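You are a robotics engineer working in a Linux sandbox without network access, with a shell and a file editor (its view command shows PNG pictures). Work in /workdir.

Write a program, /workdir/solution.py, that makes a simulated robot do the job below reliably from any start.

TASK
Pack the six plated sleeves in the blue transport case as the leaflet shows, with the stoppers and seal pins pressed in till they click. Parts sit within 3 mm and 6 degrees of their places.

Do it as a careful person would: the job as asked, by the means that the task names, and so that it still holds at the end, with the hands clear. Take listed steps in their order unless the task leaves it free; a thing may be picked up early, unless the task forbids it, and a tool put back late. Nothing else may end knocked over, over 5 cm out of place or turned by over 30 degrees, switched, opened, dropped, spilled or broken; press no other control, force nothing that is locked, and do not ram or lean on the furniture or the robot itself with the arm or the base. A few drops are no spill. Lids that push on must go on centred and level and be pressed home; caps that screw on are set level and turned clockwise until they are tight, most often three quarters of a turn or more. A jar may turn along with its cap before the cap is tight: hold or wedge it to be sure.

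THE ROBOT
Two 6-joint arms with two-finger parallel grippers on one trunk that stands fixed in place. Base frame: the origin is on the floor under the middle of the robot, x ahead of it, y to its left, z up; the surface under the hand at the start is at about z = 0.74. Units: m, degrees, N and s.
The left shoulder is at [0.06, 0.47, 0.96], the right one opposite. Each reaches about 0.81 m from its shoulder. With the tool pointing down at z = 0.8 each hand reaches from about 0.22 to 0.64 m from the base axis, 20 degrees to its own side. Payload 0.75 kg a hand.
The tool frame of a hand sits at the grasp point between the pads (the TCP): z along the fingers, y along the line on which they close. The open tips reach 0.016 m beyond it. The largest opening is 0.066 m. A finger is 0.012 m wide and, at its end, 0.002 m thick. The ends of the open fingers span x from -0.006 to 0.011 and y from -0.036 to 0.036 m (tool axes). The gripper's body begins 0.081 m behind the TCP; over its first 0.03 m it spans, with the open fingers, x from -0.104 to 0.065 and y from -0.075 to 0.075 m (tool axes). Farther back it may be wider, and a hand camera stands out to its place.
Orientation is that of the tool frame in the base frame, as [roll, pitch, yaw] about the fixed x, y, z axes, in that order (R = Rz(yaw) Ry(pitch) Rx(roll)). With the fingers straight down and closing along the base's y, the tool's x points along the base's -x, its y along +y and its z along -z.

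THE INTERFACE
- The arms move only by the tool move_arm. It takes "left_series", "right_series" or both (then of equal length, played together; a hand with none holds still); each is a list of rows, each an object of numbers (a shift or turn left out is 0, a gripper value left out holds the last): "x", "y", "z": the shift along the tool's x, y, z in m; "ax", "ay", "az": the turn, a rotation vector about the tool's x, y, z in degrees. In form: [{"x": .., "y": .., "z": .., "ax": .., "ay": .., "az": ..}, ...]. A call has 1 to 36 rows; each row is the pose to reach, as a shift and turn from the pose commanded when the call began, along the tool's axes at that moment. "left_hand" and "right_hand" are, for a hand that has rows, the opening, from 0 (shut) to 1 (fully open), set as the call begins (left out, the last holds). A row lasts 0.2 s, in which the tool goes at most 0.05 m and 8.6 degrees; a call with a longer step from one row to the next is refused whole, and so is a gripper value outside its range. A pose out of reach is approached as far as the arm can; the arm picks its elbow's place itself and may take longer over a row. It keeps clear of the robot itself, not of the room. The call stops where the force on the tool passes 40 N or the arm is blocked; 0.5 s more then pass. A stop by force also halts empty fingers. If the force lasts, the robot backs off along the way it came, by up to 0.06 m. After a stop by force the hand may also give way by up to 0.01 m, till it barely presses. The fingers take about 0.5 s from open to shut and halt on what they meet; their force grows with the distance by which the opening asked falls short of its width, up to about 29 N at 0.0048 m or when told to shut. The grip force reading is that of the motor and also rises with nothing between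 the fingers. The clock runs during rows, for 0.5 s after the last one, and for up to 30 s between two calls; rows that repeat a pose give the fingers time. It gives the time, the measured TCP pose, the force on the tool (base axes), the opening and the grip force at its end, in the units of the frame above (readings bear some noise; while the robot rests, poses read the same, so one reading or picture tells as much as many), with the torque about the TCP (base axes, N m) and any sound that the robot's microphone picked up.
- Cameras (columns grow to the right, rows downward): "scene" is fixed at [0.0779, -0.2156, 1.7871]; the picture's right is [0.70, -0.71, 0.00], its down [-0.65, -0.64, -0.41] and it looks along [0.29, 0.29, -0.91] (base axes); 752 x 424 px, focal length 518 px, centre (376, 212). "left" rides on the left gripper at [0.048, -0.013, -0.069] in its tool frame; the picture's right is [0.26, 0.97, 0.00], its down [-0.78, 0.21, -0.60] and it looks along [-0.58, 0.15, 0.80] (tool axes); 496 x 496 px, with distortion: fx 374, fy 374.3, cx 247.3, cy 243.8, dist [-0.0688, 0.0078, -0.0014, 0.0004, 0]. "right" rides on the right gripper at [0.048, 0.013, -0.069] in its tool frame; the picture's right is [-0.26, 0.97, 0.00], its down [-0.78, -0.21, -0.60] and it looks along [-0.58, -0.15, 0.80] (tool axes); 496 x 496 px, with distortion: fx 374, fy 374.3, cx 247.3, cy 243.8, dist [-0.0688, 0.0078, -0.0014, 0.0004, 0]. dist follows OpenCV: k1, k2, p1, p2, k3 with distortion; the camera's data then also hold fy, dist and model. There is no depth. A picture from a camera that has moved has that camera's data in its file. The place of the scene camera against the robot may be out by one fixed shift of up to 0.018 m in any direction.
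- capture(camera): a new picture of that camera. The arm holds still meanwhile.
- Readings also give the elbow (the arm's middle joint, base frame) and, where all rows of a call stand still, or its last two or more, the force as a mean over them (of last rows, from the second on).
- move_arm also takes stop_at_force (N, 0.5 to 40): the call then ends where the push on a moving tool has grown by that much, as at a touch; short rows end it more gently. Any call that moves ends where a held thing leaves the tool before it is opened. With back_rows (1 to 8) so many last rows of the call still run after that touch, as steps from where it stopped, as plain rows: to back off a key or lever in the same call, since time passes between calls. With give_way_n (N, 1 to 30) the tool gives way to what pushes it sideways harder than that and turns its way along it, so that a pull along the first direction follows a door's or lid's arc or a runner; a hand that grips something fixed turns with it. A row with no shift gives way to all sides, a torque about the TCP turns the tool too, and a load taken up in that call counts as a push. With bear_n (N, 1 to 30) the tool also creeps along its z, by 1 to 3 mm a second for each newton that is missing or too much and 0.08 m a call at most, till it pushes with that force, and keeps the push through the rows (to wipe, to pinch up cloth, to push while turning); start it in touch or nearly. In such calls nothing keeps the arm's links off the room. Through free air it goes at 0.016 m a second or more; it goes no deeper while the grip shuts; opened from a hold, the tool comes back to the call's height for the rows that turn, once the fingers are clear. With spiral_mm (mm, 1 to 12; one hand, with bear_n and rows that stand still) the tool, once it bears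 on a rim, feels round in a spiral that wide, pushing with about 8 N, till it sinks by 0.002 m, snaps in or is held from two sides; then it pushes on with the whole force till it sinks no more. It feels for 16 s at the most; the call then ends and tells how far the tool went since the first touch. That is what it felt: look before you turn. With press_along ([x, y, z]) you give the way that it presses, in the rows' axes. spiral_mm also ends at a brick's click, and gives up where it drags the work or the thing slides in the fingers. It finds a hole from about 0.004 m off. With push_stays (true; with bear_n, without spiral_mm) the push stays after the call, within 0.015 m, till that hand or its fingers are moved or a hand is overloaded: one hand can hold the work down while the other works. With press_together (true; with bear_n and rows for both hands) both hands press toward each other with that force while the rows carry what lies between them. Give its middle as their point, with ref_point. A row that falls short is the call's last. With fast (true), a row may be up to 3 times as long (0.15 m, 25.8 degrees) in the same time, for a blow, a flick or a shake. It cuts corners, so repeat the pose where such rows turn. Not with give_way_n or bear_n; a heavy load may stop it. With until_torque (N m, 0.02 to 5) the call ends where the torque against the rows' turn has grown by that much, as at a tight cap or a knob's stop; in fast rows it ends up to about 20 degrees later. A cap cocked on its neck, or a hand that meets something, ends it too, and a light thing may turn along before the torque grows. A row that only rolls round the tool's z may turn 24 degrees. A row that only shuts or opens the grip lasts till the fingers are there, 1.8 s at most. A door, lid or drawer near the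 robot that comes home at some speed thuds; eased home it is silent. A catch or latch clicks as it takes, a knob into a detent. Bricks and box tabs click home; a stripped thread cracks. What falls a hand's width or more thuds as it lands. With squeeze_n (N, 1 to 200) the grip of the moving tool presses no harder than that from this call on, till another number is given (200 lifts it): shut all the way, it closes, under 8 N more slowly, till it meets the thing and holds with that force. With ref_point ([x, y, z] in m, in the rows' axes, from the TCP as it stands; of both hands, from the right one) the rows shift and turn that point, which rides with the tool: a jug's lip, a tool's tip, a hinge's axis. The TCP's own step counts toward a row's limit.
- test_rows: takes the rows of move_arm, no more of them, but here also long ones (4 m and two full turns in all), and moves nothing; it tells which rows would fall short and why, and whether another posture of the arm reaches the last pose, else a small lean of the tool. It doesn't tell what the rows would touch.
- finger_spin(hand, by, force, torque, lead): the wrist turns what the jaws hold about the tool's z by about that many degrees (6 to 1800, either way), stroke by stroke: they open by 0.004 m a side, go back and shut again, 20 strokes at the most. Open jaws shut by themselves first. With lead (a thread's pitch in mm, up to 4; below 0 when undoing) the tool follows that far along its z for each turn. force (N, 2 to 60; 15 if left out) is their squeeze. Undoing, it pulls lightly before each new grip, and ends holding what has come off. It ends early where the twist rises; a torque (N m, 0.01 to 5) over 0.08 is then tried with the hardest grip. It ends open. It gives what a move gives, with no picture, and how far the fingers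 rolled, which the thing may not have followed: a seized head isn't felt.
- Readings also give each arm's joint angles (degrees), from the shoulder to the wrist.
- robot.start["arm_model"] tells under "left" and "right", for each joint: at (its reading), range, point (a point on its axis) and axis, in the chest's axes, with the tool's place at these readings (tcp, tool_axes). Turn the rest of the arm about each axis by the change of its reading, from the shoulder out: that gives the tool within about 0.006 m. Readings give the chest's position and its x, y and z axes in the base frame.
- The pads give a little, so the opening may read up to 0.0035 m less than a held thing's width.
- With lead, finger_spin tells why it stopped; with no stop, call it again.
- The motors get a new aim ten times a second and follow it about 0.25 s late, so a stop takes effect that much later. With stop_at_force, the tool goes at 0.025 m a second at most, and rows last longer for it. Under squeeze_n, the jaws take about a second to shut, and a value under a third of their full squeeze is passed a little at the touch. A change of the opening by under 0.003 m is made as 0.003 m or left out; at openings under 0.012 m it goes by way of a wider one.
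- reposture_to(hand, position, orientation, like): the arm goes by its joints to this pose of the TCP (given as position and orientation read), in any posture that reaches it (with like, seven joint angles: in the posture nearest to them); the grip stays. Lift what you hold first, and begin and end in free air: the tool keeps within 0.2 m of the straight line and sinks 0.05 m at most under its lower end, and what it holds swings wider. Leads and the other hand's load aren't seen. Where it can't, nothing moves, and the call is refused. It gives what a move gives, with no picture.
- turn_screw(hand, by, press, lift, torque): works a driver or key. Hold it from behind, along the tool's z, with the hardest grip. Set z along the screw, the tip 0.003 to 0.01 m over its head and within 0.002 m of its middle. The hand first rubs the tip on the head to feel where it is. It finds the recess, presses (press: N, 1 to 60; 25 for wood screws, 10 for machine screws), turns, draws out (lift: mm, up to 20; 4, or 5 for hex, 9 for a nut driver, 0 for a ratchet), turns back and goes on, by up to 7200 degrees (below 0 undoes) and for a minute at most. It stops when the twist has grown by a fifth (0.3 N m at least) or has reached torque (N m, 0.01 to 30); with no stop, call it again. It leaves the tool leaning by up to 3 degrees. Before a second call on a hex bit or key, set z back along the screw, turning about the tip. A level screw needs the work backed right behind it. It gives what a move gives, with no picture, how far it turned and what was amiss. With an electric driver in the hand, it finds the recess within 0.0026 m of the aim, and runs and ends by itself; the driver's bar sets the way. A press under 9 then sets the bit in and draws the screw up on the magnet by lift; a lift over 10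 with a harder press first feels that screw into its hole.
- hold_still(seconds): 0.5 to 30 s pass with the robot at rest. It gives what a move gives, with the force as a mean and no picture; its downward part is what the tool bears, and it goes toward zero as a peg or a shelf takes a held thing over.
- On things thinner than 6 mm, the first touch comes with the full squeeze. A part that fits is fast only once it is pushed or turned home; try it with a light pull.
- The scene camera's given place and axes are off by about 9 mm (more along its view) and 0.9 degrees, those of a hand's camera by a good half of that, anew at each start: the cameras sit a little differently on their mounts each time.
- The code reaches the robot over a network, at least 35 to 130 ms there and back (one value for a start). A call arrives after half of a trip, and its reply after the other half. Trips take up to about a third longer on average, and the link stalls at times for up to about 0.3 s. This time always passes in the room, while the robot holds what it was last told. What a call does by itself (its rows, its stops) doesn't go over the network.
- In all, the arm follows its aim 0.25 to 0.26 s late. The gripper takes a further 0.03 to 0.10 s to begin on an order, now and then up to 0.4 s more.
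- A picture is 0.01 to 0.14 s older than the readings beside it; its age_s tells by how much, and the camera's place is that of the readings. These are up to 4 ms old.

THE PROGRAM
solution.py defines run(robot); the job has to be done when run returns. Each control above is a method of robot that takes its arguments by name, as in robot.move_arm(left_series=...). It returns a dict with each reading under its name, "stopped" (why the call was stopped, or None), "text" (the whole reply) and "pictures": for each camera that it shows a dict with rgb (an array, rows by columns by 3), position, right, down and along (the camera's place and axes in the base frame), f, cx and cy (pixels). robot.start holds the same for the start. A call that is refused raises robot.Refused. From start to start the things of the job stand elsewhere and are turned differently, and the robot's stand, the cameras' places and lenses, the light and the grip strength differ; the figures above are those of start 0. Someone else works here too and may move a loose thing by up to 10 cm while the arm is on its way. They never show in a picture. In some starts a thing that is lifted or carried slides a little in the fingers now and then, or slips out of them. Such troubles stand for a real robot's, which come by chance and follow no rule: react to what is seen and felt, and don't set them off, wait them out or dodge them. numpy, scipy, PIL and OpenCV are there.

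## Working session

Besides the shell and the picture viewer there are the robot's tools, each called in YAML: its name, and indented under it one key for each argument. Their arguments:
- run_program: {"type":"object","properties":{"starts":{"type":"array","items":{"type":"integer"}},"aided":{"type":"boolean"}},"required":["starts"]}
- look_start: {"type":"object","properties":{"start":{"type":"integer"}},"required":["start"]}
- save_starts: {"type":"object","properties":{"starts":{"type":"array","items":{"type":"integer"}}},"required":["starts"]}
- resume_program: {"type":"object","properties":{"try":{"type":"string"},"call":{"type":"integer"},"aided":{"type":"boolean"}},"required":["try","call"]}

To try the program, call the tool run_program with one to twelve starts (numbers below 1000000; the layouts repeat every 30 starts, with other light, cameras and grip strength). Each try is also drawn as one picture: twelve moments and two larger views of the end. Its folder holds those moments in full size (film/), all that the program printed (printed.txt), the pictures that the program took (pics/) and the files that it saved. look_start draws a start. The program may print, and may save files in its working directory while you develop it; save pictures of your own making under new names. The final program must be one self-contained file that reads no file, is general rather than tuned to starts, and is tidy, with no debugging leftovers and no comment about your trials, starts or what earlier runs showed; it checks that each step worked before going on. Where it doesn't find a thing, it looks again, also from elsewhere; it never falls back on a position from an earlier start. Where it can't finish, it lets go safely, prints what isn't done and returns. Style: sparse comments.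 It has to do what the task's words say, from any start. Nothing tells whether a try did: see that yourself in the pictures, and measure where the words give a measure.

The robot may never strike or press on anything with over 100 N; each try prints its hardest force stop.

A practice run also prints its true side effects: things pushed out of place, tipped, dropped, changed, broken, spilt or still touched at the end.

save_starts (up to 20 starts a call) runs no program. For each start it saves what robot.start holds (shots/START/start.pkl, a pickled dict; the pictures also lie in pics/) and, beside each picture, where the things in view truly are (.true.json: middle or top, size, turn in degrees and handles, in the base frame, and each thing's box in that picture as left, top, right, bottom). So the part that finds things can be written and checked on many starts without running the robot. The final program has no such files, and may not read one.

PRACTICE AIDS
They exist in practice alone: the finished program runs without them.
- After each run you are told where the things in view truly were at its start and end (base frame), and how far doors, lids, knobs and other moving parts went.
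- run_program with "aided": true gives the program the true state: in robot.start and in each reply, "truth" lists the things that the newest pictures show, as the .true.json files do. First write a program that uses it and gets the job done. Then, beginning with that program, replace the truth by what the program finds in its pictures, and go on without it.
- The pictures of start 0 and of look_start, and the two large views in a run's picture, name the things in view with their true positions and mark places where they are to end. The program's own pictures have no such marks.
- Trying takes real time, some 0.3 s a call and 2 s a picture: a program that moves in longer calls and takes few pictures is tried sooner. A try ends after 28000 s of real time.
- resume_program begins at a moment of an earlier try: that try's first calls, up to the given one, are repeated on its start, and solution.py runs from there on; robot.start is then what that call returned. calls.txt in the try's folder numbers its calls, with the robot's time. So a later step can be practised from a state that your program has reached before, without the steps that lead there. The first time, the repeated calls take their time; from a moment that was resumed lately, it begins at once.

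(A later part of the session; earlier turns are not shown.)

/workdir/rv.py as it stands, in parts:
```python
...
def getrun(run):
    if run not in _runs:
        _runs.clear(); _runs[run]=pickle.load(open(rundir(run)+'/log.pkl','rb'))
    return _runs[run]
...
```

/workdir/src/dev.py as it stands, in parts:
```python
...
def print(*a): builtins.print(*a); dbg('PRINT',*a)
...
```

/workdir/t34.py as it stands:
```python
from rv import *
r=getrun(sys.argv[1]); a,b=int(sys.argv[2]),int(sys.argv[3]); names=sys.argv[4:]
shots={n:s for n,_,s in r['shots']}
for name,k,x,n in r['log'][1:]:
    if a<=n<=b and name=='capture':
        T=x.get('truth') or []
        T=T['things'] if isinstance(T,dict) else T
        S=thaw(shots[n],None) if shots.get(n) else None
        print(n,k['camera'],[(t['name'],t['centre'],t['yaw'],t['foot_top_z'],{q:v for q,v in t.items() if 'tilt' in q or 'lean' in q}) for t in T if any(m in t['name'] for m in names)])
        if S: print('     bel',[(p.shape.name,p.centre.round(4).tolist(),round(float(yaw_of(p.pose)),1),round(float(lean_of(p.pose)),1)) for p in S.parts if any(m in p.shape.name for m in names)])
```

```bash
cd /workdir && for s in 2:202 27:204 28:286; do r=${s%:*}; c=${s#*:}; echo "---- $s"; grep -B32 -A26 "^TROUBLE $c" runs/025_start$r/out.txt | grep -v "settle" | cut -c1-150; done
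```

```text
---- 2:202
    lower [ 0.12 -0.77 17.03] Fz 3.2
    lower [ 0.33 -0.54 13.84] Fz 2.9
    lower [ 0.68 -0.39  9.44] Fz 2.4
    lower [-0.07  0.46  4.35] Fz 2.4
    lower [0.24 0.4  0.92] Fz 3.6
   measure 177 case 195 195 [-0.1  0.2  1.1  0.3  0.3  0.1] sd [0.09 0.21 0.12]
   measure 177 long divider 165 167 [-0.2  0.6 -0.1 -0.1 -0.1  0.1] sd [0.37 0.87 1.44]
   SEAT [  -0.5   -0.5    3.9   -0.2   -0.2 -179.9]
   TRUE long divider [0. 0. 1.] 0.0 [0.744, 0.778]
== call 178 t 464.8 real 413 short divider
  rack effort 0.327665795381659
  workload 6.009864445634722 [] 0
== call 178 t 464.8 real 413 short divider
   left [0.53 0.33 0.77] goal 1 cost 4.4 skew 0 grasp [-20.   0.  24.] tilt 5
   measure 180 short divider 95 98 [ 0.1 -0.2  0.2 -0.1 -0.3 -0.1] sd [0.39 1.04 1.15]
   measure 182 short divider 138 141 [ 0.2 -0.1  0.4 -0.1 -0.5 -0. ] sd [0.27 0.81 1.06]
   gripped 0.0019 [ 0.4 -0.3 -0.2  0.4  0.1  0. ] q [-13.    38.77  85.57  -4.77  54.81  82.01]
   in hand 191 short divider [(62, 66), (61, 65), (61, 64)] [ 0.1 -0.   0.   0.  -0.1 -0. ] w 0.0019
== call 191 t 484.6 real 426 short divider
   left [0.53 0.33 0.79] goal 1 cost 4.0 skew 0 grasp [-20.   0.  24.] tilt 5
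   in hand 193 short divider [(45, 48), (46, 49), (47, 50)] [ 0.1 -0.   0.   0.2 -0.1  0. ] w 0.0019
   measure 193 case 175 179 [ 0.4 -1.2  0.4  0.1  0.1  0. ] sd [0.08 0.14 0.18]
   off [-0.1  0.   0.3 -0.5 -0.2 -0.4]
    bring [-0.  -0.2  0.2 -0.2  0.   0.3] Fz 0.9
    bring [-0.5 -0.6 -0.6 -0.2  0.   0.4] Fz 1.1
    bring [ 0.8 -1.5  0.4 -0.2  0.3  0.4] Fz -2.1
    lower [ 1.84 -1.09 32.3 ] Fz -3.2
    lower [ 2.1  -1.42 32.27] Fz 10.4
== call 202 t 504.6 real 441 short divider
TROUBLE 202 the short divider does not slide in
== call 203 t 507.8 real 443 short divider
   left [0.44 0.12 0.81] goal 1 cost 4.1 skew 0 grasp [-20.   0.  24.] tilt 5
   in hand 205 short divider [(43, 48), (42, 46), (44, 46)] [ 0.1 -0.   0.   0.1 -0.   0. ] w 0.0019
   measure 205 case 170 173 [ 2.   0.8  0.4  0.2  0.  -0.8] sd [0.08 0.15 0.19]
   off [-0.6 -0.7 -0.7 -0.5 -0.1  0.9]
    bring [-0.1  0.5  0.3  0.1  0.   0.2] Fz 0.9
    bring [-0.6  0.3  0.6  0.1  0.   0.3] Fz 0.3
    bring [ 1.   0.  -0.9 -0.1  0.2  0.4] Fz -3.9
    lower [-0.08  0.77 25.82] Fz 1.9
    lower [-0.15  0.85 22.61] Fz 2.4
    lower [ 0.24 -0.24 19.32] Fz 1.6
    lower [ 0.72 -0.85 16.33] Fz 2.7
    lower [-0.01 -0.56 13.33] Fz 2.6
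    lower [ 0.24 -0.85  9.64] Fz 2.1
    lower [-0.32 -0.36  4.86] Fz 2.5
    lower [-0.37 -0.39  1.37] Fz 4.2
    lower [-0.27 -0.39  1.37] Fz 5.2
    lower [ 0.27 -0.86  1.27] Fz 4.9
    lower [ 0.5  -0.69  1.22] Fz 4.9
    lower [ 0.4  -0.75  0.98] Fz 5.2
   measure 224 case 155 159 [ 1.5  0.3  0.4  0.1 -0.   0.6] sd [0.09 0.3  0.41]
   measure 224 short divider 89 91 [-0.6  0.5 -0.  -0.2 -0.1  0.1] sd [2.38 0.71 1.46]
   SEAT [ 22.3  -1.2   4.   -0.2   0.2 -90.1]
   TRUE short divider [-22.56   0.47   1.  ] 90.0 [0.744, 0.778]
== call 225 t 534.6 real 467 short divider
---- 27:204
    lower [-1.12  0.93 10.8 ] Fz 2.5
    lower [0.01 0.1  6.5 ] Fz 2.9
    lower [ 0.2  -0.15  4.03] Fz 3.2
    lower [-0.22  0.28  1.39] Fz 4.9
    lower [0.01 0.18 1.29] Fz 5.4
    lower [0.11 0.58 0.59] Fz 6.5
   measure 177 case 177 177 [ 0.1 -0.6  0.8  0.4 -0.5  0.2] sd [0.16 0.57 0.17]
   measure 177 long divider 141 143 [-0.1  0.8  0.1 -0.3  0.7 -0.2] sd [0.4  0.68 1.47]
   SEAT [-0.1 -0.1  4.1  0.8  0.1 -0.2]
   TRUE long divider [0. 0. 1.] 180.0 [0.744, 0.778]
== call 178 t 471.1 real 432 short divider
  rack effort 0.6448306246288087
  workload 5.959631690220157 [] 0
== call 178 t 471.1 real 433 short divider
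   left [0.55 0.36 0.77] goal 1 cost 4.5 skew 0 grasp [20. -0. 24.] tilt 5
   measure 180 short divider 98 105 [-0.9 -0.2  0.4 -0.1  0.1  0.3] sd [0.34 0.48 0.86]
   measure 182 short divider 128 131 [ 0.2  0.4 -0.1  0.   0.2 -0.1] sd [0.25 0.77 1.02]
   gripped 0.0018 [-1.  -0.6 -1.   0.1 -0.4 -0. ] q [-15.89  42.15  78.5    5.14  60.56 -93.9 ]
   in hand 192 short divider [(72, 77), (72, 77), (75, 79)] [ 0.2 -0.1  0.2  0.2 -0.1 -0.1] w 0.0018
== call 192 t 494.2 real 447 short divider
   left [0.55 0.36 0.79] goal 1 cost 4.0 skew 0 grasp [20. -0. 24.] tilt 5
   in hand 194 short divider [(50, 55), (51, 55), (53, 57)] [ 0.2 -0.   0.   0.2  0.1  0. ] w 0.0018
   measure 194 case 187 193 [ 0.4 -0.8  0.5 -0.1  0.3 -0.1] sd [0.08 0.09 0.13]
   off [0.5 1.7 2.6 0.4 0.5 0. ]
    bring [ 0.2  0.5 -0.5  0.3  0.  -0.1] Fz 1.7
    bring [ 0.3 -1.3 -2.2 -0.1 -0.2  0.4] Fz 0.5
    bring [-0.7  1.   0.5  0.1 -0.1  0.2] Fz -2.4
    lower [ 2.06 -1.26 32.38] Fz 10.5
== call 204 t 513.1 real 463 short divider
TROUBLE 204 the short divider does not slide in
== call 205 t 516.3 real 464 short divider
   left [0.42 0.12 0.82] goal 1 cost 4.1 skew 0 grasp [20. -0. 24.] tilt 5
   in hand 207 short divider [(52, 57), (53, 58), (53, 57)] [ 0.1 -0.   0.   0.   0.2  0. ] w 0.0018
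   measure 207 case 162 176 [ 1.9  0.8  0.2 -0.1  0.2 -0.9] sd [0.09 0.13 0.15]
   off [ 1.   0.  -3.1  0.  -0.   1.2]
    bring [-1.   0.9  1.4  0.   0.1  0.1] Fz 2.7
    bring [ 1.2  1.1  0.4  0.2  0.2 -0.1] Fz 1.0
    bring [ 0.7  0.2 -0.4  0.  -0.3 -0.1] Fz -2.7
    lower [ 1.11 -1.1  29.24] Fz 2.7
    lower [ 0.59 -0.26 26.47] Fz 3.4
    lower [-0.9   0.67 21.34] Fz 1.8
    lower [-0.32 -0.39 18.57] Fz 2.8
    lower [-0.02 -1.15 16.1 ] Fz 3.5
    lower [-0.61  1.08 10.75] Fz 2.0
    lower [-0.54  1.13  5.53] Fz 2.9
    lower [ 0.84 -0.69  2.23] Fz 3.4
    lower [ 0.99 -0.93  0.83] Fz 6.0
   measure 224 case 135 141 [ 2.3 -0.1  0.2 -0.2  0.   0.5] sd [0.09 0.29 0.4 ]
   measure 224 short divider 54 54 [-0.2  0.9  0.1 -0.2 -0.  -0.4] sd [3.87 1.07 1.48]
   SEAT [22.2 -2.2  4.1  0.2  0.2 89.7]
   TRUE short divider [-22.54   0.86   1.  ] -90.0 [0.744, 0.778]
== call 225 t 541.0 real 485 short divider
   left [0.59 0.35 0.76] goal 0 cost 4.9 skew 0 grasp [20. -0. 24.] tilt 5
   measure 227 short divider 95 103 [-0.6  0.1  0.2 -0.1 -0.   0.3] sd [0.35 0.52 0.95]
   measure 229 short divider 121 122 [ 0.1  0.5  0.2  0.1  0.1 -0. ] sd [0.25 0.78 1.08]
---- 28:286
    lower [ 0.47 -1.17 15.15] Fz 3.1
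    lower [ 0.25  0.22 11.19] Fz 2.7
    lower [-0.74  1.05  5.77] Fz 3.2
    lower [0.07 0.22 1.59] Fz 3.6
    lower [0.33 0.08 1.44] Fz 6.9
   measure 260 case 227 230 [ 1.3 -0.  -0.5  0.   0.1  0.3] sd [0.09 0.1  0.15]
   measure 260 short divider 54 54 [-0.2  0.7  0.  -0.   0.  -0.1] sd [3.85 1.14 1.49]
   SEAT [-21.8  -1.9   4.   -0.    0.  -90.2]
   TRUE short divider [22.8 -0.3  1. ] 90.0 [0.744, 0.778]
== call 261 t 618.8 real 513 short divider
   left [0.56 0.05 0.76] goal 0 cost 6.8 skew 0 grasp [-14.   0.  24.] tilt 30
   measure 263 short divider 115 117 [-1.   0.4  0.1 -0.4 -0.1  0.9] sd [0.78 1.63 1.17]
   measure 265 short divider 143 145 [-0.6  0.4  0.2 -0.3 -0.2  0. ] sd [0.65 1.53 1.12]
   gripped 0.0019 [ 0.2 -0.5 -0.1  0.2  0.3  0.3] q [-32.14  55.22  58.51 -29.95  47.64  51.99]
   in hand 274 short divider [(86, 93), (86, 94), (86, 87)] [ 0.1 -0.1  0.1  0.  -0.2 -0.3] w 0.0019
== call 274 t 640.8 real 529 short divider
   left [0.56 0.05 0.79] goal 0 cost 5.5 skew 0 grasp [-14.   0.  24.] tilt 30
   in hand 276 short divider [(40, 49), (39, 47), (39, 46)] [-0.  -0.  -0.   0.1 -0.1  0. ] w 0.0019
   measure 276 case 148 155 [-0.2  0.3 -0.3 -0.1 -0.1 -0.1] sd [0.17 0.18 0.19]
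   off [-2.7 -1.3 -0.5 -0.3  0.3  0.3]
   in hand 280 short divider [(39, 45), (38, 42), (37, 41)] [-0.  -0.   0.   0.  -0.1  0.1] w 0.0019
   measure 280 case 146 151 [-0.2  0.  -0.4 -0.1 -0.1 -0.1] sd [0.21 0.24 0.26]
   off [-0.4  1.  -1.   0.3 -0.   0.1]
    bring [-0.7  1.5 -0.6  0.3  0.3 -0.2] Fz 2.4
    bring [-0.4  0.4 -1.3  0.2  0.   0.1] Fz 2.3
    bring [ 1.6 -3.2  0.9 -0.4 -0.2 -0.2] Fz 5.2
    lower [ 3.01 -2.74 32.91] Fz 10.6
== call 286 t 661.1 real 546 short divider
TROUBLE 286 the short divider does not slide in
== call 287 t 664.3 real 548 short divider
   left [0.44 0.2  0.81] goal 0 cost 5.6 skew 0 grasp [-14.   0.  24.] tilt 30
   in hand 289 short divider [(42, 49), (40, 44), (42, 47)] [-0.1 -0.  -0.  -0.  -0.1  0. ] w 0.0019
   measure 289 case 145 156 [ 2.2  0.4 -0.5 -0.1 -0.1 -0.9] sd [0.18 0.2  0.22]
   off [-2.8 -0.9 -0.8  0.1 -0.   0.9]
    bring [ 0.8 -0.4  0.1  0.3 -0.1 -0.2] Fz 2.9
    bring [ 0.5 -0.2 -0.4 -0.1 -0.1 -0. ] Fz 1.9
    bring [ 0.9 -0.8  1.7 -0.1  0.1 -0.1] Fz 2.7
    lower [ 0.63  0.14 31.19] Fz 3.5
    lower [ 1.36  0.1  28.1 ] Fz 4.1
    lower [ 0.17  0.19 24.39] Fz 3.2
    lower [-1.46 -0.24 19.98] Fz 2.0
    lower [-0.27 -0.61 15.88] Fz 2.9
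    lower [-0.57 -0.48 12.41] Fz 4.0
    lower [ 0.97 -0.36  8.13] Fz 2.8
    lower [ 0.26 -0.49  4.39] Fz 2.2
    lower [ 0.09 -0.51  2.05] Fz 4.7
    lower [ 0.33 -0.46  1.97] Fz 5.4
    lower [ 0.88 -0.99  1.81] Fz 7.6
   measure 311 case 130 146 [ 1.3 -0.5 -0.1 -0.2 -0.1 -0. ] sd [0.34 0.43 0.38]
   measure 311 short divider 44 44 [-0.7  1.   0.1 -0.4 -0.2  0.4] sd [3.4  1.   1.45]
   SEAT [ 22.3  -1.7   4.1  -0.4   0.3 -89.6]
   TRUE short divider [21.84  0.36  1.  ] 90.0 [0.744, 0.778]
   TRUE short divider [-22.54   0.86   1.  ] 90.0 [0.744, 0.778]
== call 312 t 694.5 real 574 sleeve
```

```bash
cd /workdir && for s in 16:147 27:549 28:1059; do r=${s%:*}; c=${s#*:}; echo "---- $s"; grep -B9 -A22 "^TROUBLE $c" runs/025_start$r/out.txt | grep -v "settle\|lower" | cut -c1-190; done; python3 t34.py 25_16 120 165 case | cut -c1-150
```

```text
---- 16:147
   off [ 0.7  0.4 -0.4 -0.1  0.   0.3]
    bring [ 0.1  0.9  0.4  0.2  0.2 -0.2] Fz 4.2
   carry case [0.62 0.07 0.76] left cost 6.6 skew 0 to [ 0.4  -0.08] 0
   measure 145 case 247 255 [-0.  -0.  -0.  -0.1  0.  -0.1] sd [0.2  0.15 0.24]
   measure 147 case 0 124 [0. 0. 0. 0. 0. 0.] sd [4.  4.  1.5]
== call 147 t 428.0 real 364 long divider
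TROUBLE 147 lost sight of the case
   measure 152 case 0 221 [0. 0. 0. 0. 0. 0.] sd [4.  4.  1.5]
   measure 155 case 0 240 [0. 0. 0. 0. 0. 0.] sd [4.  4.  1.5]
   measure 158 case 0 218 [0. 0. 0. 0. 0. 0.] sd [4.  4.  1.5]
   sought case [0.62 0.07 0.76] -> [(array([0.63, 0.17, 0.76]), np.float64(0.0))]
== call 158 t 465.1 real 386 long divider
  rack effort 1.8903156157408778
  workload inf [] 0
  better [ 0.4 -0. ] 59.99999999999999 ['stopper'] 14.029815832188074
   carry stopper [0.46 0.01 0.75] right cost 4.5 skew 0 to [ 0.55 -0.24] 17
   measure 163 stopper 63 67 [ 1.2  0.8  0.2  0.  -0.   0. ] sd [0.66 0.38 0.45]
   measure 165 stopper 81 85 [-1.2 -0.7  0.6 -0.  -0.   0. ] sd [0.28 0.17 0.35]
   gripped 0.0126 [-0.6  0.3 -0.2 -0.5 -0.1 -0. ] q [52.44 53.24 64.11 -9.5  39.02 20.75]
   in hand 174 stopper [(48, 56), (48, 57), (48, 57)] [-0.4  0.  -0.1 -0.  -0.5  0. ] w 0.0126
   carry stopper [0.46 0.01 0.78] right cost 4.1 skew 0 to [ 0.55 -0.24] 17
   in hand 176 stopper [(53, 60), (52, 61), (52, 61)] [-0.1  0.  -0.  -0.  -0.3  0. ] w 0.0126
   off [ 1.3 -1.1  1.   0.2 -0.5  0.1]
    bring [-0.  -0.5 -0.5 -0.1  0.1 -0.1] Fz 2.8
   carry case [0.63 0.17 0.76] left cost 6.2 skew 0 to [ 0.4 -0. ] 0
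---- 27:549
   measure 545 stopper 45 45 [-0.3  0.2  0.1 -0.  -0.  -0. ] sd [0.62 0.35 1.02]
   SEAT [ 45.9 -22.6  52.1  -0.    0.  -79.3]
   TRUE green stopper [-46.93  21.89  45.  ] 66.0 [0.792, 0.818]
   TRUE green stopper [  0.1 -22.8  45. ] -13.0 [0.792, 0.818]
   TRUE green stopper [-45.51 -23.01  45.  ] 130.0 [0.792, 0.818]
== call 546 t 997.7 real 888 stopper
   right [ 0.48 -0.16  0.75] goal 1 cost 5.3 skew 0 grasp [ 0.   0.  16.7] tilt 25
   measure 549 stopper 0 68 [0. 0. 0. 0. 0. 0.] sd [4.  4.  1.5]
== call 549 t 1012.2 real 897 stopper
TROUBLE 549 lost sight of the stopper
   measure 553 stopper 0 31 [0. 0. 0. 0. 0. 0.] sd [4.  4.  1.5]
   measure 556 stopper 0 33 [0. 0. 0. 0. 0. 0.] sd [4.  4.  1.5]
   measure 559 stopper 0 29 [0. 0. 0. 0. 0. 0.] sd [4.  4.  1.5]
   measure 553 stopper 0 0 [0. 0. 0. 0. 0. 0.] sd [4.  4.  1.5]
   measure 556 stopper 0 0 [0. 0. 0. 0. 0. 0.] sd [4.  4.  1.5]
   measure 559 stopper 0 0 [0. 0. 0. 0. 0. 0.] sd [4.  4.  1.5]
   measure 553 stopper 0 0 [0. 0. 0. 0. 0. 0.] sd [4.  4.  1.5]
   measure 556 stopper 0 0 [0. 0. 0. 0. 0. 0.] sd [4.  4.  1.5]
   measure 559 stopper 0 0 [0. 0. 0. 0. 0. 0.] sd [4.  4.  1.5]
   measure 553 stopper 0 0 [0. 0. 0. 0. 0. 0.] sd [4.  4.  1.5]
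   measure 556 stopper 0 0 [0. 0. 0. 0. 0. 0.] sd [4.  4.  1.5]
   measure 559 stopper 0 0 [0. 0. 0. 0. 0. 0.] sd [4.  4.  1.5]
   sought stopper [ 0.48 -0.16  0.75] -> [(array([ 0.35, -0.23,  0.75]), np.float64(0.005102418608983062)), (array([ 0.39, -0.14,  0.75]), np.float64(0.008809565813787347)), (array([ 0.43, -
== call 559 t 1042.8 real 917 stopper
   right [ 0.43 -0.19  0.75] goal 1 cost 5.5 skew 0 grasp [ 0.   0.  16.7] tilt 25
   measure 562 stopper 67 71 [ 0.3 -0.3 -0.2 -0.  -0.   0. ] sd [0.16 0.52 0.5 ]
   measure 564 stopper 78 79 [-0.3 -0.1 -0.  -0.  -0.   0. ] sd [0.11 0.36 0.41]
   gripped 0.0123 [-0.2  0.5 -0.5 -0.   0.1 -0.7] q [ 29.28  32.92 105.83  36.14  33.07 -93.5 ]
   in hand 573 stopper [(52, 56), (48, 56), (48, 55)] [-0.5  0.1 -0.2 -0.  -0.3  0. ] w 0.0123
== call 573 t 1068.8 real 932 stopper
---- 28:1059
   gripped 0.0165 [-0.2 -1.2 -0.3  0.4  0.6 -0.6] q [ -69.87   52.81   73.03   47.75   52.97 -107.3 ]
   in hand 1056 seal pin [(0, 31), (15, 30), (26, 29)] [-0.8 -0.1 -1.3  1.4  2.  -0.5] w 0.0165
== call 1056 t 2008.5 real 1517 seal pin
   left [ 0.37 -0.02  0.78] goal 0 cost 7.3 skew 0 grasp [ 1.1 -0.  24. ] tilt 50
   in hand 1059 seal pin [(17, 31), (30, 30), (29, 29)] [ 0.2 -0.  -0.6  0.1 -3.2 -0.3] w 0.0165
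   measure 1059 case 27 86 [-1.7 -0.5  0.   0.   0.   1. ] sd [2.4  0.67 1.5 ]
== call 1059 t 2020.2 real 1526 seal pin
TROUBLE 1059 lost sight of the case
   measure 1062 case 46 85 [ 1.1 -0.6  0.2 -0.  -0.  -0.5] sd [1.49 0.54 1.49]
   measure 1064 case 158 200 [ 0.1 -0.6 -0.2  0.1  0.   0.1] sd [0.76 0.2  0.63]
   sought case [0.45 0.18 0.76] -> [(array([0.45, 0.18, 0.76]), np.float64(0.0))]
== call 1066 t 2043.6 real 1544 seal pin
   left [0.33 0.31 0.89] goal 0 cost 7.3 skew 0 grasp [ 1.1 -0.  24. ] tilt 50
   in hand 1069 seal pin [(26, 32), (32, 32), (32, 32)] [ 1.  -0.   0.8 -0.   1.2 -0.3] w 0.0165
   measure 1069 case 27 58 [-2.5 -0.1  0.   0.   0.   0.8] sd [2.39 0.66 1.5 ]
   off [ 0.7  2.4  3.4  0.1 -0.8 -1.6]
   HOP seal pin 5 14.8
   in hand 1076 seal pin [(32, 32), (32, 32), (32, 32)] [-0.  -0.   0.   0.   0.1 -0. ] w 0.0165
   measure 1076 case 32 82 [-2.3 -0.1  0.   0.   0.   0.8] sd [2.21 0.64 1.5 ]
   off [ 0.3 -0.2  1.6  0.2  0.1 -2.1]
   HOP seal pin 6 10.8
123 right [('transport case', [0.619, 0.07, 0.76], 94.0, [0.74, 0.78], {'tilt': 0})]
     bel [('case', [0.6208, 0.0715, 0.76], 94.4, 0.0)]
125 right [('transport case', [0.619, 0.07, 0.76], 94.0, [0.74, 0.78], {'tilt': 0})]
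     bel [('case', [0.6208, 0.0715, 0.76], 94.4, 0.0)]
134 right [('transport case', [0.619, 0.07, 0.76], 94.0, [0.74, 0.78], {'tilt': 0})]
     bel [('case', [0.6208, 0.0715, 0.76], 94.4, 0.0)]
136 right [('transport case', [0.619, 0.07, 0.76], 94.0, [0.74, 0.78], {'tilt': 0})]
     bel [('case', [0.6208, 0.0715, 0.76], 94.4, 0.0)]
145 left [('transport case', [0.619, 0.07, 0.76], 94.0, [0.74, 0.78], {'tilt': 0})]
     bel [('case', [0.6208, 0.0715, 0.76], 94.4, 0.0)]
147 left [('transport case', [0.633, 0.165, 0.76], 94.0, [0.74, 0.78], {'tilt': 0})]
     bel [('case', [0.6208, 0.0715, 0.76], 94.3, 0.0)]
152 left [('transport case', [0.633, 0.165, 0.76], 94.0, [0.74, 0.78], {'tilt': 0})]
155 left [('transport case', [0.633, 0.165, 0.76], 94.0, [0.74, 0.78], {'tilt': 0})]
158 left [('transport case', [0.633, 0.165, 0.76], 94.0, [0.74, 0.78], {'tilt': 0})]
163 right [('transport case', [0.633, 0.165, 0.76], 94.0, [0.74, 0.78], {'tilt': 0})]
     bel [('case', [0.6349, 0.1674, 0.76], 93.8, 0.0)]
165 right [('transport case', [0.633, 0.165, 0.76], 94.0, [0.74, 0.78], {'tilt': 0})]
     bel [('case', [0.6349, 0.1674, 0.76], 93.8, 0.0)]
```

```bash
cd /workdir && grep -A70 "^== call 1066" runs/025_start28/out.txt | grep -v "settle\|lower" | cut -c1-170; echo; echo ---16; sed -n '/^== call 8[0-9][0-9].*seal/,$p' runs/025_start16/out.txt | grep -v "settle\|lower" | cut -c1-170 | head -75; python3 rv.py 25_28 2 1.3 1059 1069 1076 -1059 && echo ok
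```

```text
== call 1066 t 2043.6 real 1544 seal pin
   left [0.33 0.31 0.89] goal 0 cost 7.3 skew 0 grasp [ 1.1 -0.  24. ] tilt 50
   in hand 1069 seal pin [(26, 32), (32, 32), (32, 32)] [ 1.  -0.   0.8 -0.   1.2 -0.3] w 0.0165
   measure 1069 case 27 58 [-2.5 -0.1  0.   0.   0.   0.8] sd [2.39 0.66 1.5 ]
   off [ 0.7  2.4  3.4  0.1 -0.8 -1.6]
   HOP seal pin 5 14.8
   in hand 1076 seal pin [(32, 32), (32, 32), (32, 32)] [-0.  -0.   0.   0.   0.1 -0. ] w 0.0165
   measure 1076 case 32 82 [-2.3 -0.1  0.   0.   0.   0.8] sd [2.21 0.64 1.5 ]
   off [ 0.3 -0.2  1.6  0.2  0.1 -2.1]
   HOP seal pin 6 10.8
   [call 1089] None ['heard: snap']
    press 19 [ 0.1  -0.06 -9.92] F [ 2.9 -1.7 17.4] 1
   measure 1093 case 41 122 [-3.2  0.1  0.1  0.   0.   0.6] sd [1.55 0.51 1.5 ]
== call 1093 t 2081.2 real 1593 None
TROUBLE 1093 lost sight of the case
   measure 1097 case 47 82 [ 0.4  0.3  0.2 -0.  -0.  -0.4] sd [1.47 0.53 1.48]
   measure 1099 case 200 225 [-0.4  0.4 -0.3 -0.1 -0.1 -0. ] sd [0.38 0.18 0.33]
   sought case [0.45 0.18 0.76] -> [(array([0.45, 0.18, 0.76]), np.float64(0.0))]
PRINT The case is packed and sealed.
== call 1106 t 2121.6 real 1610 end
end real 1610 cpu 103 ['VmHWM:\t  523048 kB\n']

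---16
== call 808 t 1518.3 real 1206 seal pin
   left [0.35 0.2  0.75] goal None cost 14.4 skew 0 grasp [ 1.5 -0.  24. ] tilt 85
   measure 810 seal pin 49 56 [ 0.7 -0.1 -0.8 -0.  -0.   0.2] sd [0.61 0.3  0.84]
   measure 812 seal pin 70 72 [-0.3  0.1 -0.8 -0.  -0.1  0.2] sd [0.29 0.16 0.62]
   gripped 0.0164 [ 0.5  0.5 -1.2 -0.1  0.2  0.5] q [-43.18  26.24 116.41   0.35  32.61  -9.85]
   in hand 823 seal pin [(48, 51), (48, 49), (48, 49)] [ 0.1 -0.   0.   0.  -0.4  0. ] w 0.0164
== call 823 t 1542.3 real 1219 seal pin
   left [0.35 0.2  0.78] goal None cost 14.4 skew 0 grasp [ 1.5 -0.  24. ] tilt 85
   in hand 825 seal pin [(49, 51), (47, 49), (47, 49)] [ 0.  -0.  -0.   0.  -0.3  0.1] w 0.0164
   off [-1.4 -0.9  0.7 -0.1  0.3 -0.1]
    bring [ 0.7  0.5  1.1 -0.2 -0.1  0.1] Fz 2.0
== call 830 t 1557.7 real 1229 seal pin
   left [0.46 0.13 0.75] goal 0 cost 9.1 skew 0 grasp [ 1.2  0.  24. ] tilt 55
   measure 833 seal pin 63 63 [ 1.7  0.9 -0.1  0.   0.   0.4] sd [0.16 0.15 0.91]
   measure 835 seal pin 73 76 [-0.1 -0.2 -0.7 -0.1  0.   0. ] sd [0.18 0.15 0.72]
   gripped 0.0164 [-0.5  1.1 -0.2 -0.2 -0.4 -0.2] q [-24.96  51.43  74.53 -40.07  63.77 -68.06]
   in hand 845 seal pin [(57, 67), (66, 68), (67, 68)] [-0.3  0.   1.   0.3  1.9 -0.2] w 0.0164
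== call 845 t 1580.3 real 1243 seal pin
   left [0.46 0.14 0.78] goal 0 cost 8.5 skew 0 grasp [ 1.2  0.  24. ] tilt 55
   in hand 848 seal pin [(54, 68), (56, 67), (55, 65)] [-0.1 -0.   0.1  0.  -0.2 -0. ] w 0.0164
   measure 848 case 32 40 [-0.9  0.2 -0.3  0.   0.   0.8] sd [1.99 0.35 1.14]
   off [-0.9  2.  -2.1  0.   0.5  0.3]
   HOP seal pin 0 10.2
   [call 858] None ["left hand out of reach, approached as far as the arm can: row 1 (row 1: the arm would meet the robot's body; short by 0.005 m and 0.0 degrees)"]
    press 13 [-0.13  0.67 -6.93] F [-0.9  6.9 18.5] 0
   [call 859] None ["left hand out of reach, approached as far as the arm can: row 4 (row 4: the arm would meet the robot's body; short by 0.003 m and 0.0 degrees)"]
   in hand 861 seal pin [(7, 54), (47, 56), (50, 58)] [-0.7  0.1 -2.1 -0.7  1.1  1.2] w 0.0164
   measure 861 case 59 125 [ 0.   3.7  0.   0.1  0.1 -4.1] sd [2.82 0.74 1.13]
   off [ -2.   12.1 -13.6   4.9   1.5   0.3]
   in hand 865 seal pin [(48, 56), (49, 58), (53, 60)] [-0.2  0.  -0.2 -0.1  0.7  0.2] w 0.0164
   measure 865 case 103 118 [-3.1  5.9 -0.7 -0.1  0.1 -3.6] sd [0.54 0.29 0.41]
   off [  7.   -0.4 -13.1   2.1   1.5   0.8]
   in hand 869 seal pin [(42, 52), (44, 52), (47, 54)] [-0.  -0.  -0.  -0.   0.2 -0. ] w 0.0164
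   measure 869 case 127 138 [-2.3  1.8 -0.6 -0.1  0.1 -2.3] sd [0.5  0.3  0.37]
   off [  3.3   0.6 -15.1   2.    0.5   2.2]
   [call 885] None ["left hand out of reach, approached as far as the arm can: row 1 (row 1: the arm would meet the robot's body; short by 0.013 m and 2.0 degrees)"]
   [call 886] None ["left hand out of reach, approached as far as the arm can: row 1 (row 1: the arm would meet the robot's body; short by 0.008 m and 3.0 degrees)"]
   HOP seal pin 1 10.2
   [call 887] None ["left hand out of reach, approached as far as the arm can: row 1 (row 1: the arm would meet the robot's body; short by 0.006 m and 0.0 degrees)"]
    press 4 [-0.01 -0.02 -0.  ] F [-0.3 -0.3  7.6] 0
   in hand 890 seal pin [(48, 66), (61, 70), (61, 69)] [ 0.6 -0.2  0.1  0.1  5.6 -0.7] w 0.0164
   measure 890 case 28 30 [-1.3  1.  -0.8  0.1  0.  -0.8] sd [2.26 0.41 1.11]
   off [-0.7 -5.5 -1.1 -0.   4.1 -1.2]
   [call 893] None ['the left wrist leant on something, up to 5 N']
   in hand 894 seal pin [(59, 70), (59, 69), (60, 69)] [ 0.  -0.   0.   0.   0.2 -0. ] w 0.0164
   measure 894 case 26 30 [-0.6  0.  -0.5  0.1  0.1 -0.4] sd [2.78 0.44 1.09]
   off [-0.3 -1.7 -3.2  0.8 -0.1 -0.4]
   [call 895] None ["left hand out of reach, approached as far as the arm can: row 1 (row 1: the arm would meet the robot's body; short by 0.008 m and 1.0 degrees)", 'the
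   [call 896] None ['the left wrist leant on something, up to 5 N']
   [call 898] None ["left hand out of reach, approached as far as the arm can: row 1 (row 1: the arm would meet the robot's body; short by 0.005 m and 2.0 degrees)"]
   [call 899] None ["left hand out of reach, approached as far as the arm can: row 1 (row 1: the arm would meet the robot's body; short by 0.012 m and 1.0 degrees)"]
   [call 900] None ["left hand out of reach, approached as far as the arm can: row 1 (row 1: the arm would meet the robot's body; short by 0.013 m and 1.0 degrees)"]
   [call 901] None ["left hand out of reach, approached as far as the arm can: row 1 (row 1: the arm would meet the robot's body; short by 0.014 m and 1.0 degrees)"]
   HOP seal pin 2 23.8
   in hand 903 seal pin [(58, 70), (59, 70), (59, 70)] [ 0.  -0.  -0.   0.   0.2 -0.1] w 0.0164
   measure 903 case 15 16 [-1.3 -0.2 -0.7  0.1  0.1  1.2] sd [3.34 0.4  1.12]
   off [-2.7 -8.7 10.3 -0.4 -1.8 -1.7]
   in hand 907 seal pin [(59, 70), (59, 69), (61, 70)] [-0.   0.   0.  -0.   0.1  0. ] w 0.0164
   measure 907 case 27 31 [ 1.6 -0.3 -0.3  0.   0.1 -1.4] sd [2.42 0.39 1.04]
   off [ 0.2 -2.   0.8 -0.5  0.2 -0. ]
   [call 909] None ['the left wrist leant on something, up to 4 N']
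   [call 910] None ['the left wrist leant on something, up to 4 N']
   [call 911] None ['the left wrist leant on something, up to 4 N']
   [call 912] None ['the left wrist leant on something, up to 4 N']
   [call 913] None ['the left wrist leant on something, up to 4 N']
   [call 914] None ['the left wrist leant on something, up to 4 N']
   [call 915] None ['the left wrist leant on something, up to 4 N']
   [call 916] None ['the left wrist leant on something, up to 5 N']
   [call 917] None ['the left wrist leant on something, up to 5 N']
   [call 918] None ["left hand out of reach, approached as far as the arm can: row 1 (row 1: the arm would meet the robot's body; short by 0.01 m and 4.0 degrees)", 'the 
   [call 919] None ["left hand out of reach, approached as far as the arm can: row 1 (row 1: the arm would meet the robot's body; short by 0.014 m and 2.0 degrees)", 'the
   [call 920] None ["left hand out of reach, approached as far as the arm can: row 1 (row 1: the arm would meet the robot's body; short by 0.016 m and 2.0 degrees)", 'the
   [call 921] None ["left hand out of reach, approached as far as the arm can: row 1 (row 1: the arm would meet the robot's body; short by 0.018 m and 2.0 degrees)", 'the
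   HOP seal pin 3 23.0
   [call 922] None ['the left wrist leant on something, up to 5 N']
ok
```

View /workdir/v/a.png

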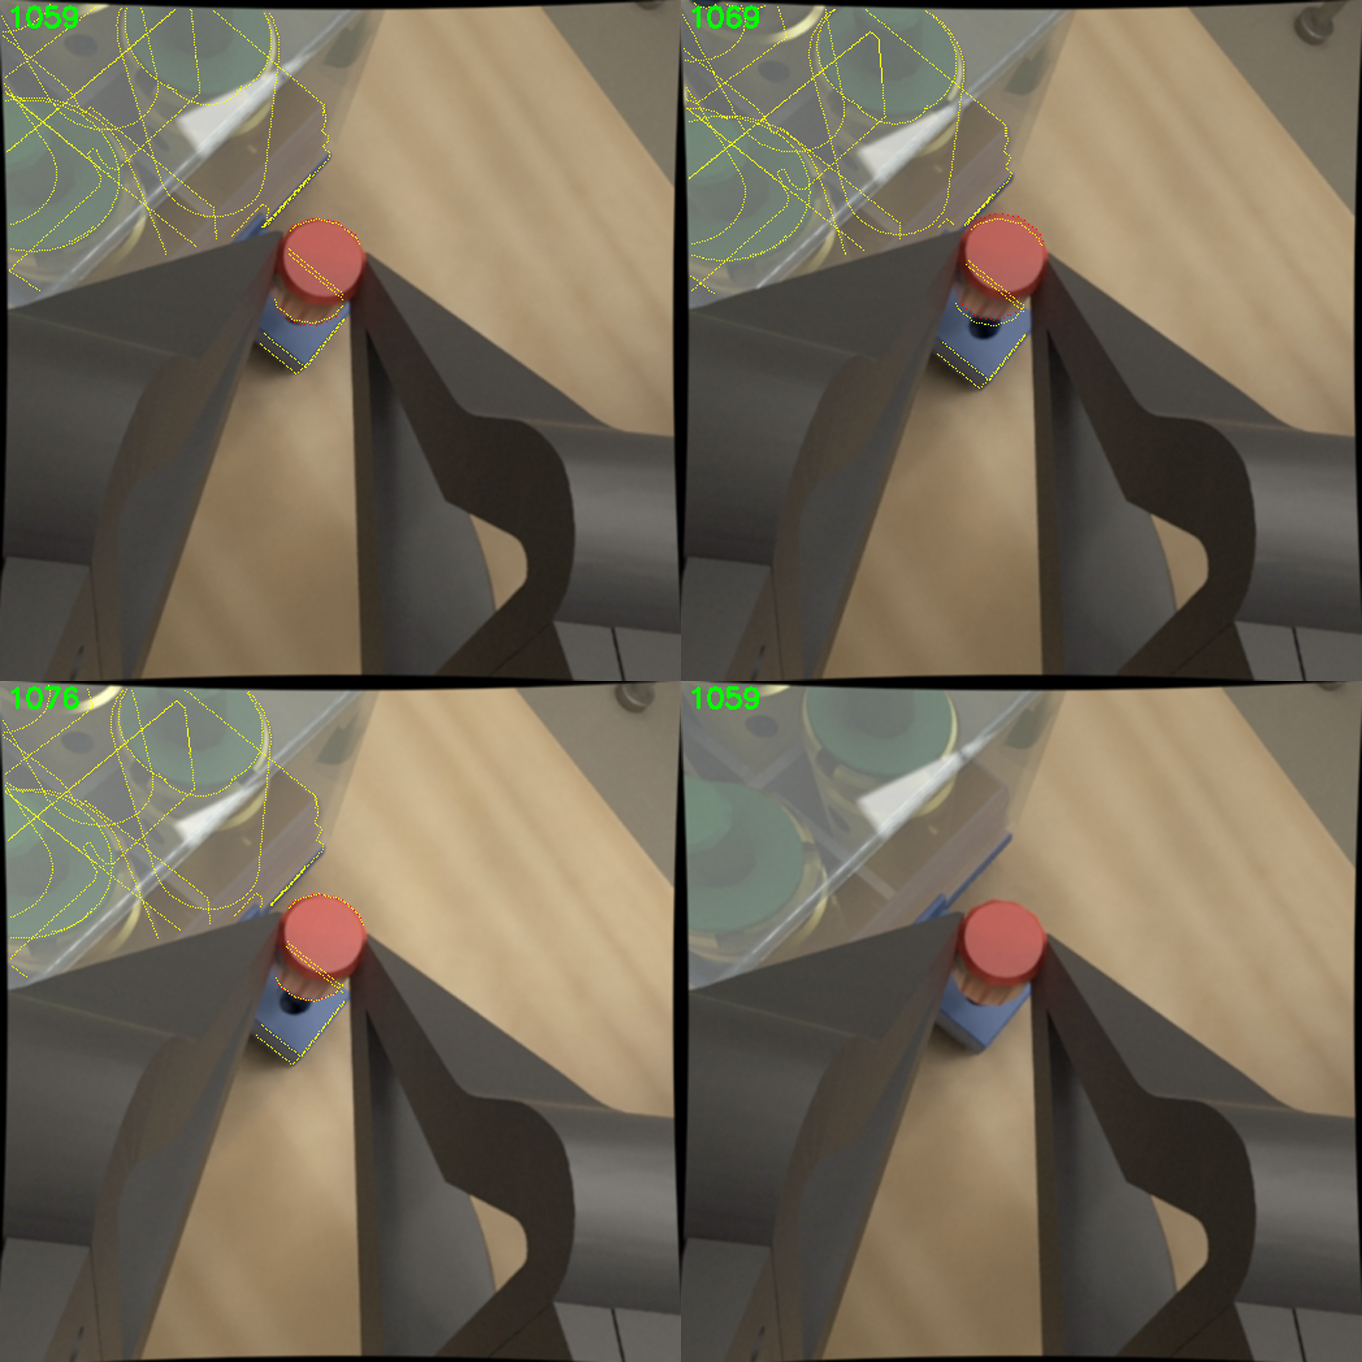

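```bash
cd /workdir && grep -h -c "leant\|robot's body" runs/02[2-5]_*/out.txt | tr '\n' ' '; echo; grep -l "leant\|robot's body" runs/*/out.txt;  sed -n '/call 921/,$p' runs/025_start16/out.txt | grep -v "settle\|lower" | cut -c1-170 | head -60; python3 - <<'E'
from rv import *
r=getrun('25_16')
for name,k,x,n in r['log'][1:]:
    if n in (848,857,858,885,893,909,921): print(n,x['text'][:1400] if n in(858,893) else (x['left_joint angles'],x['left_position'],x['left_elbow'],x['left_orientation']))
E
```

```text
0 0 0 0 0 0 0 0 0 0 0 0 0 0 0 0 32 0 0 0 0 0 0 
runs/012_start7/out.txt
runs/025_start16/out.txt
   [call 921] None ["left hand out of reach, approached as far as the arm can: row 1 (row 1: the arm would meet the robot's body; short by 0.018 m and 2.0 degrees)", 'the
   HOP seal pin 3 23.0
   [call 922] None ['the left wrist leant on something, up to 5 N']
   in hand 923 seal pin [(57, 70), (61, 70), (61, 70)] [-0. -0.  0.  0. -0. -0.] w 0.0164
   measure 923 case 28 32 [ 0.5 -0.  -0.4  0.   0.1 -0.1] sd [2.58 0.42 1.08]
   off [ 2.4  1.2 -1.1  1.6 -0.9 -1.2]
   [call 924] None ["left hand out of reach, approached as far as the arm can: row 1 (row 1: the arm would meet the robot's body; short by 0.026 m and 3.0 degrees)"]
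   [call 925] None ["left hand out of reach, approached as far as the arm can: row 1 (row 1: the arm would meet the robot's body; short by 0.013 m and 3.0 degrees)"]
   [call 926] None ["left hand out of reach, approached as far as the arm can: row 1 (row 1: the arm would meet the robot's body; short by 0.016 m and 4.0 degrees)"]
   [call 927] None ["left hand out of reach, approached as far as the arm can: row 1 (row 1: the arm would meet the robot's body; short by 0.019 m and 5.0 degrees)"]
   [call 928] None ["left hand out of reach, approached as far as the arm can: row 1 (row 1: the arm would meet the robot's body; short by 0.021 m and 6.0 degrees)"]
   HOP seal pin 4 26.7
== call 928 t 1678.0 real 1383 seal pin
TROUBLE 928 the seal pin does not click in
   [call 929] None ['the left wrist leant on something, up to 5 N']
== call 929 t 1681.2 real 1386 seal pin
   left [ 0.34 -0.07  0.79] goal None cost 41.6 skew 0 grasp [ 1.2  0.  24. ] tilt 55
   in hand 932 seal pin [(67, 70), (66, 70), (66, 70)] [ 0.1 -0.  -0.1  0.   0.1 -0.1] w 0.0164
   off [ 3.6 -3.3  4.1 -1.7 -0.3  0.1]
   in hand 936 seal pin [(69, 70), (67, 70), (66, 69)] [ 0.  -0.  -0.1  0.   0.  -0.1] w 0.0164
   off [ 0.  -2.2  1.7 -1.2 -0.4  0.3]
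    bring [ 2.8 -0.8  1.4 -1.1 -0.5  0.2] Fz 3.8
== call 940 t 1701.6 real 1401 seal pin
   right [0.33 0.16 0.75] goal None cost 25.8 skew -21 grasp [ 1.1  0.  24. ] tilt 135
   measure 945 seal pin 68 69 [ 2.2  2.4  1.1  0.  -0.   2.5] sd [0.56 0.43 0.67]
   measure 947 seal pin 71 78 [ 0.3  0.3  1.1  0.2 -0.   0.2] sd [0.4  0.47 0.34]
   squared 0.0164 skew -21 q [ 68.32  59.58  61.8  -19.75  14.99  24.42]
== call 955 t 1736.5 real 1417 seal pin
   right [0.33 0.16 0.75] goal None cost 27.7 skew -7 grasp [ 1.1  0.  24. ] tilt 130
   measure 957 seal pin 62 63 [ 1.7  3.9  0.9  0.1 -0.   1.6] sd [0.67 0.52 0.62]
   measure 959 seal pin 71 81 [-0.8 -0.5  1.6  0.2 -0.1 -0.1] sd [0.36 0.37 0.38]
   squared 0.0164 skew -7 q [ 69.46  62.42  53.14 -19.58  26.68  28.95]
== call 966 t 1754.5 real 1426 seal pin
   right [0.33 0.16 0.75] goal None cost 20.2 skew 0 grasp [ 1.1  0.  24. ] tilt 135
   measure 968 seal pin 68 68 [-6.1  5.4  1.3  0.1 -0.1  0.8] sd [0.52 0.43 0.65]
   measure 970 seal pin 63 74 [ 0.2  0.2  1.3  0.  -0.   0.7] sd [0.43 0.45 0.37]
   gripped 0.0164 [ 0.9  0.1 -0.3 -0.1  0.5 -0.4] q [ 70.22  61.47  57.73 -28.1   19.5   36.34]
   in hand 979 seal pin [(12, 35), (21, 35), (21, 34)] [-0.8 -0.2 -0.5 -0.3 -0.5 -0.1] w 0.0164
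== call 979 t 1773.9 real 1436 seal pin
   right [0.33 0.17 0.78] goal None cost 17.7 skew 0 grasp [ 1.1  0.  24. ] tilt 135
   in hand 982 seal pin [(22, 34), (21, 34), (23, 33)] [-0.  -0.  -0.  -0.  -0.2 -0. ] w 0.0164
   off [-0.1  0.8 -0.4 -0.4 -0.3  0.1]
    bring [-0.   0.8  0.9 -0.1 -0.   0.3] Fz 3.1
== call 987 t 1791.8 real 1447 seal pin
   right [ 0.39 -0.14  0.75] goal 0 cost 8.3 skew 0 grasp [ 1.3  0.  24. ] tilt 60
   measure 990 seal pin 66 68 [-1.7 -1.5 -0.8  0.   0.1 -0.4] sd [0.22 0.29 0.84]
   measure 992 seal pin 75 75 [ 0.4  0.7  0.  -0.   0.   0.4] sd [0.12 0.12 0.71]
   gripped 0.0164 [-0.  -0.5 -0.1  0.3 -0.1 -0.2] q [37.12 57.75 59.41 15.67 88.52 34.41]
   in hand 1002 seal pin [(66, 66), (67, 67), (67, 67)] [ 0.5  0.   0.2 -0.  -0.   0.1] w 0.0164
== call 1002 t 1821.4 real 1462 seal pin
   right [ 0.38 -0.14  0.78] goal 0 cost 7.2 skew 0 grasp [ 1.3  0.  24. ] tilt 60
   in hand 1005 seal pin [(57, 65), (58, 65), (59, 68)] [ 0.  0.  0. -0. -0.  0.] w 0.0164
   measure 1005 case 90 93 [-0.  -1.4  0.2 -0.1 -0.2  0. ] sd [0.33 0.54 0.39]
   off [ 0.5  1.1 -1.   0.4  0.2  0.2]
   HOP seal pin 5 10.2
   [call 1017] None ['heard: snap']
    press 16 [-0.32 -0.12 -9.91] F [ 0.4  2.3 15.4] 1
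   measure 1021 case 9 9 [ 0.1 -0.2 -0.1  0.  -0.   0.2] sd [2.35 2.67 1.32]
   measure 1021 seal pin 52 54 [-0.7  0.2  0.5  0.  -0.   0. ] sd [0.21 0.77 0.23]
   SEAT [-97.4   0.3   9.2  -0.   -0.   60.2]Traceback (most recent call last):
  File "<stdin>", line 4, in <module>
KeyError: 'left_joint angles'
```

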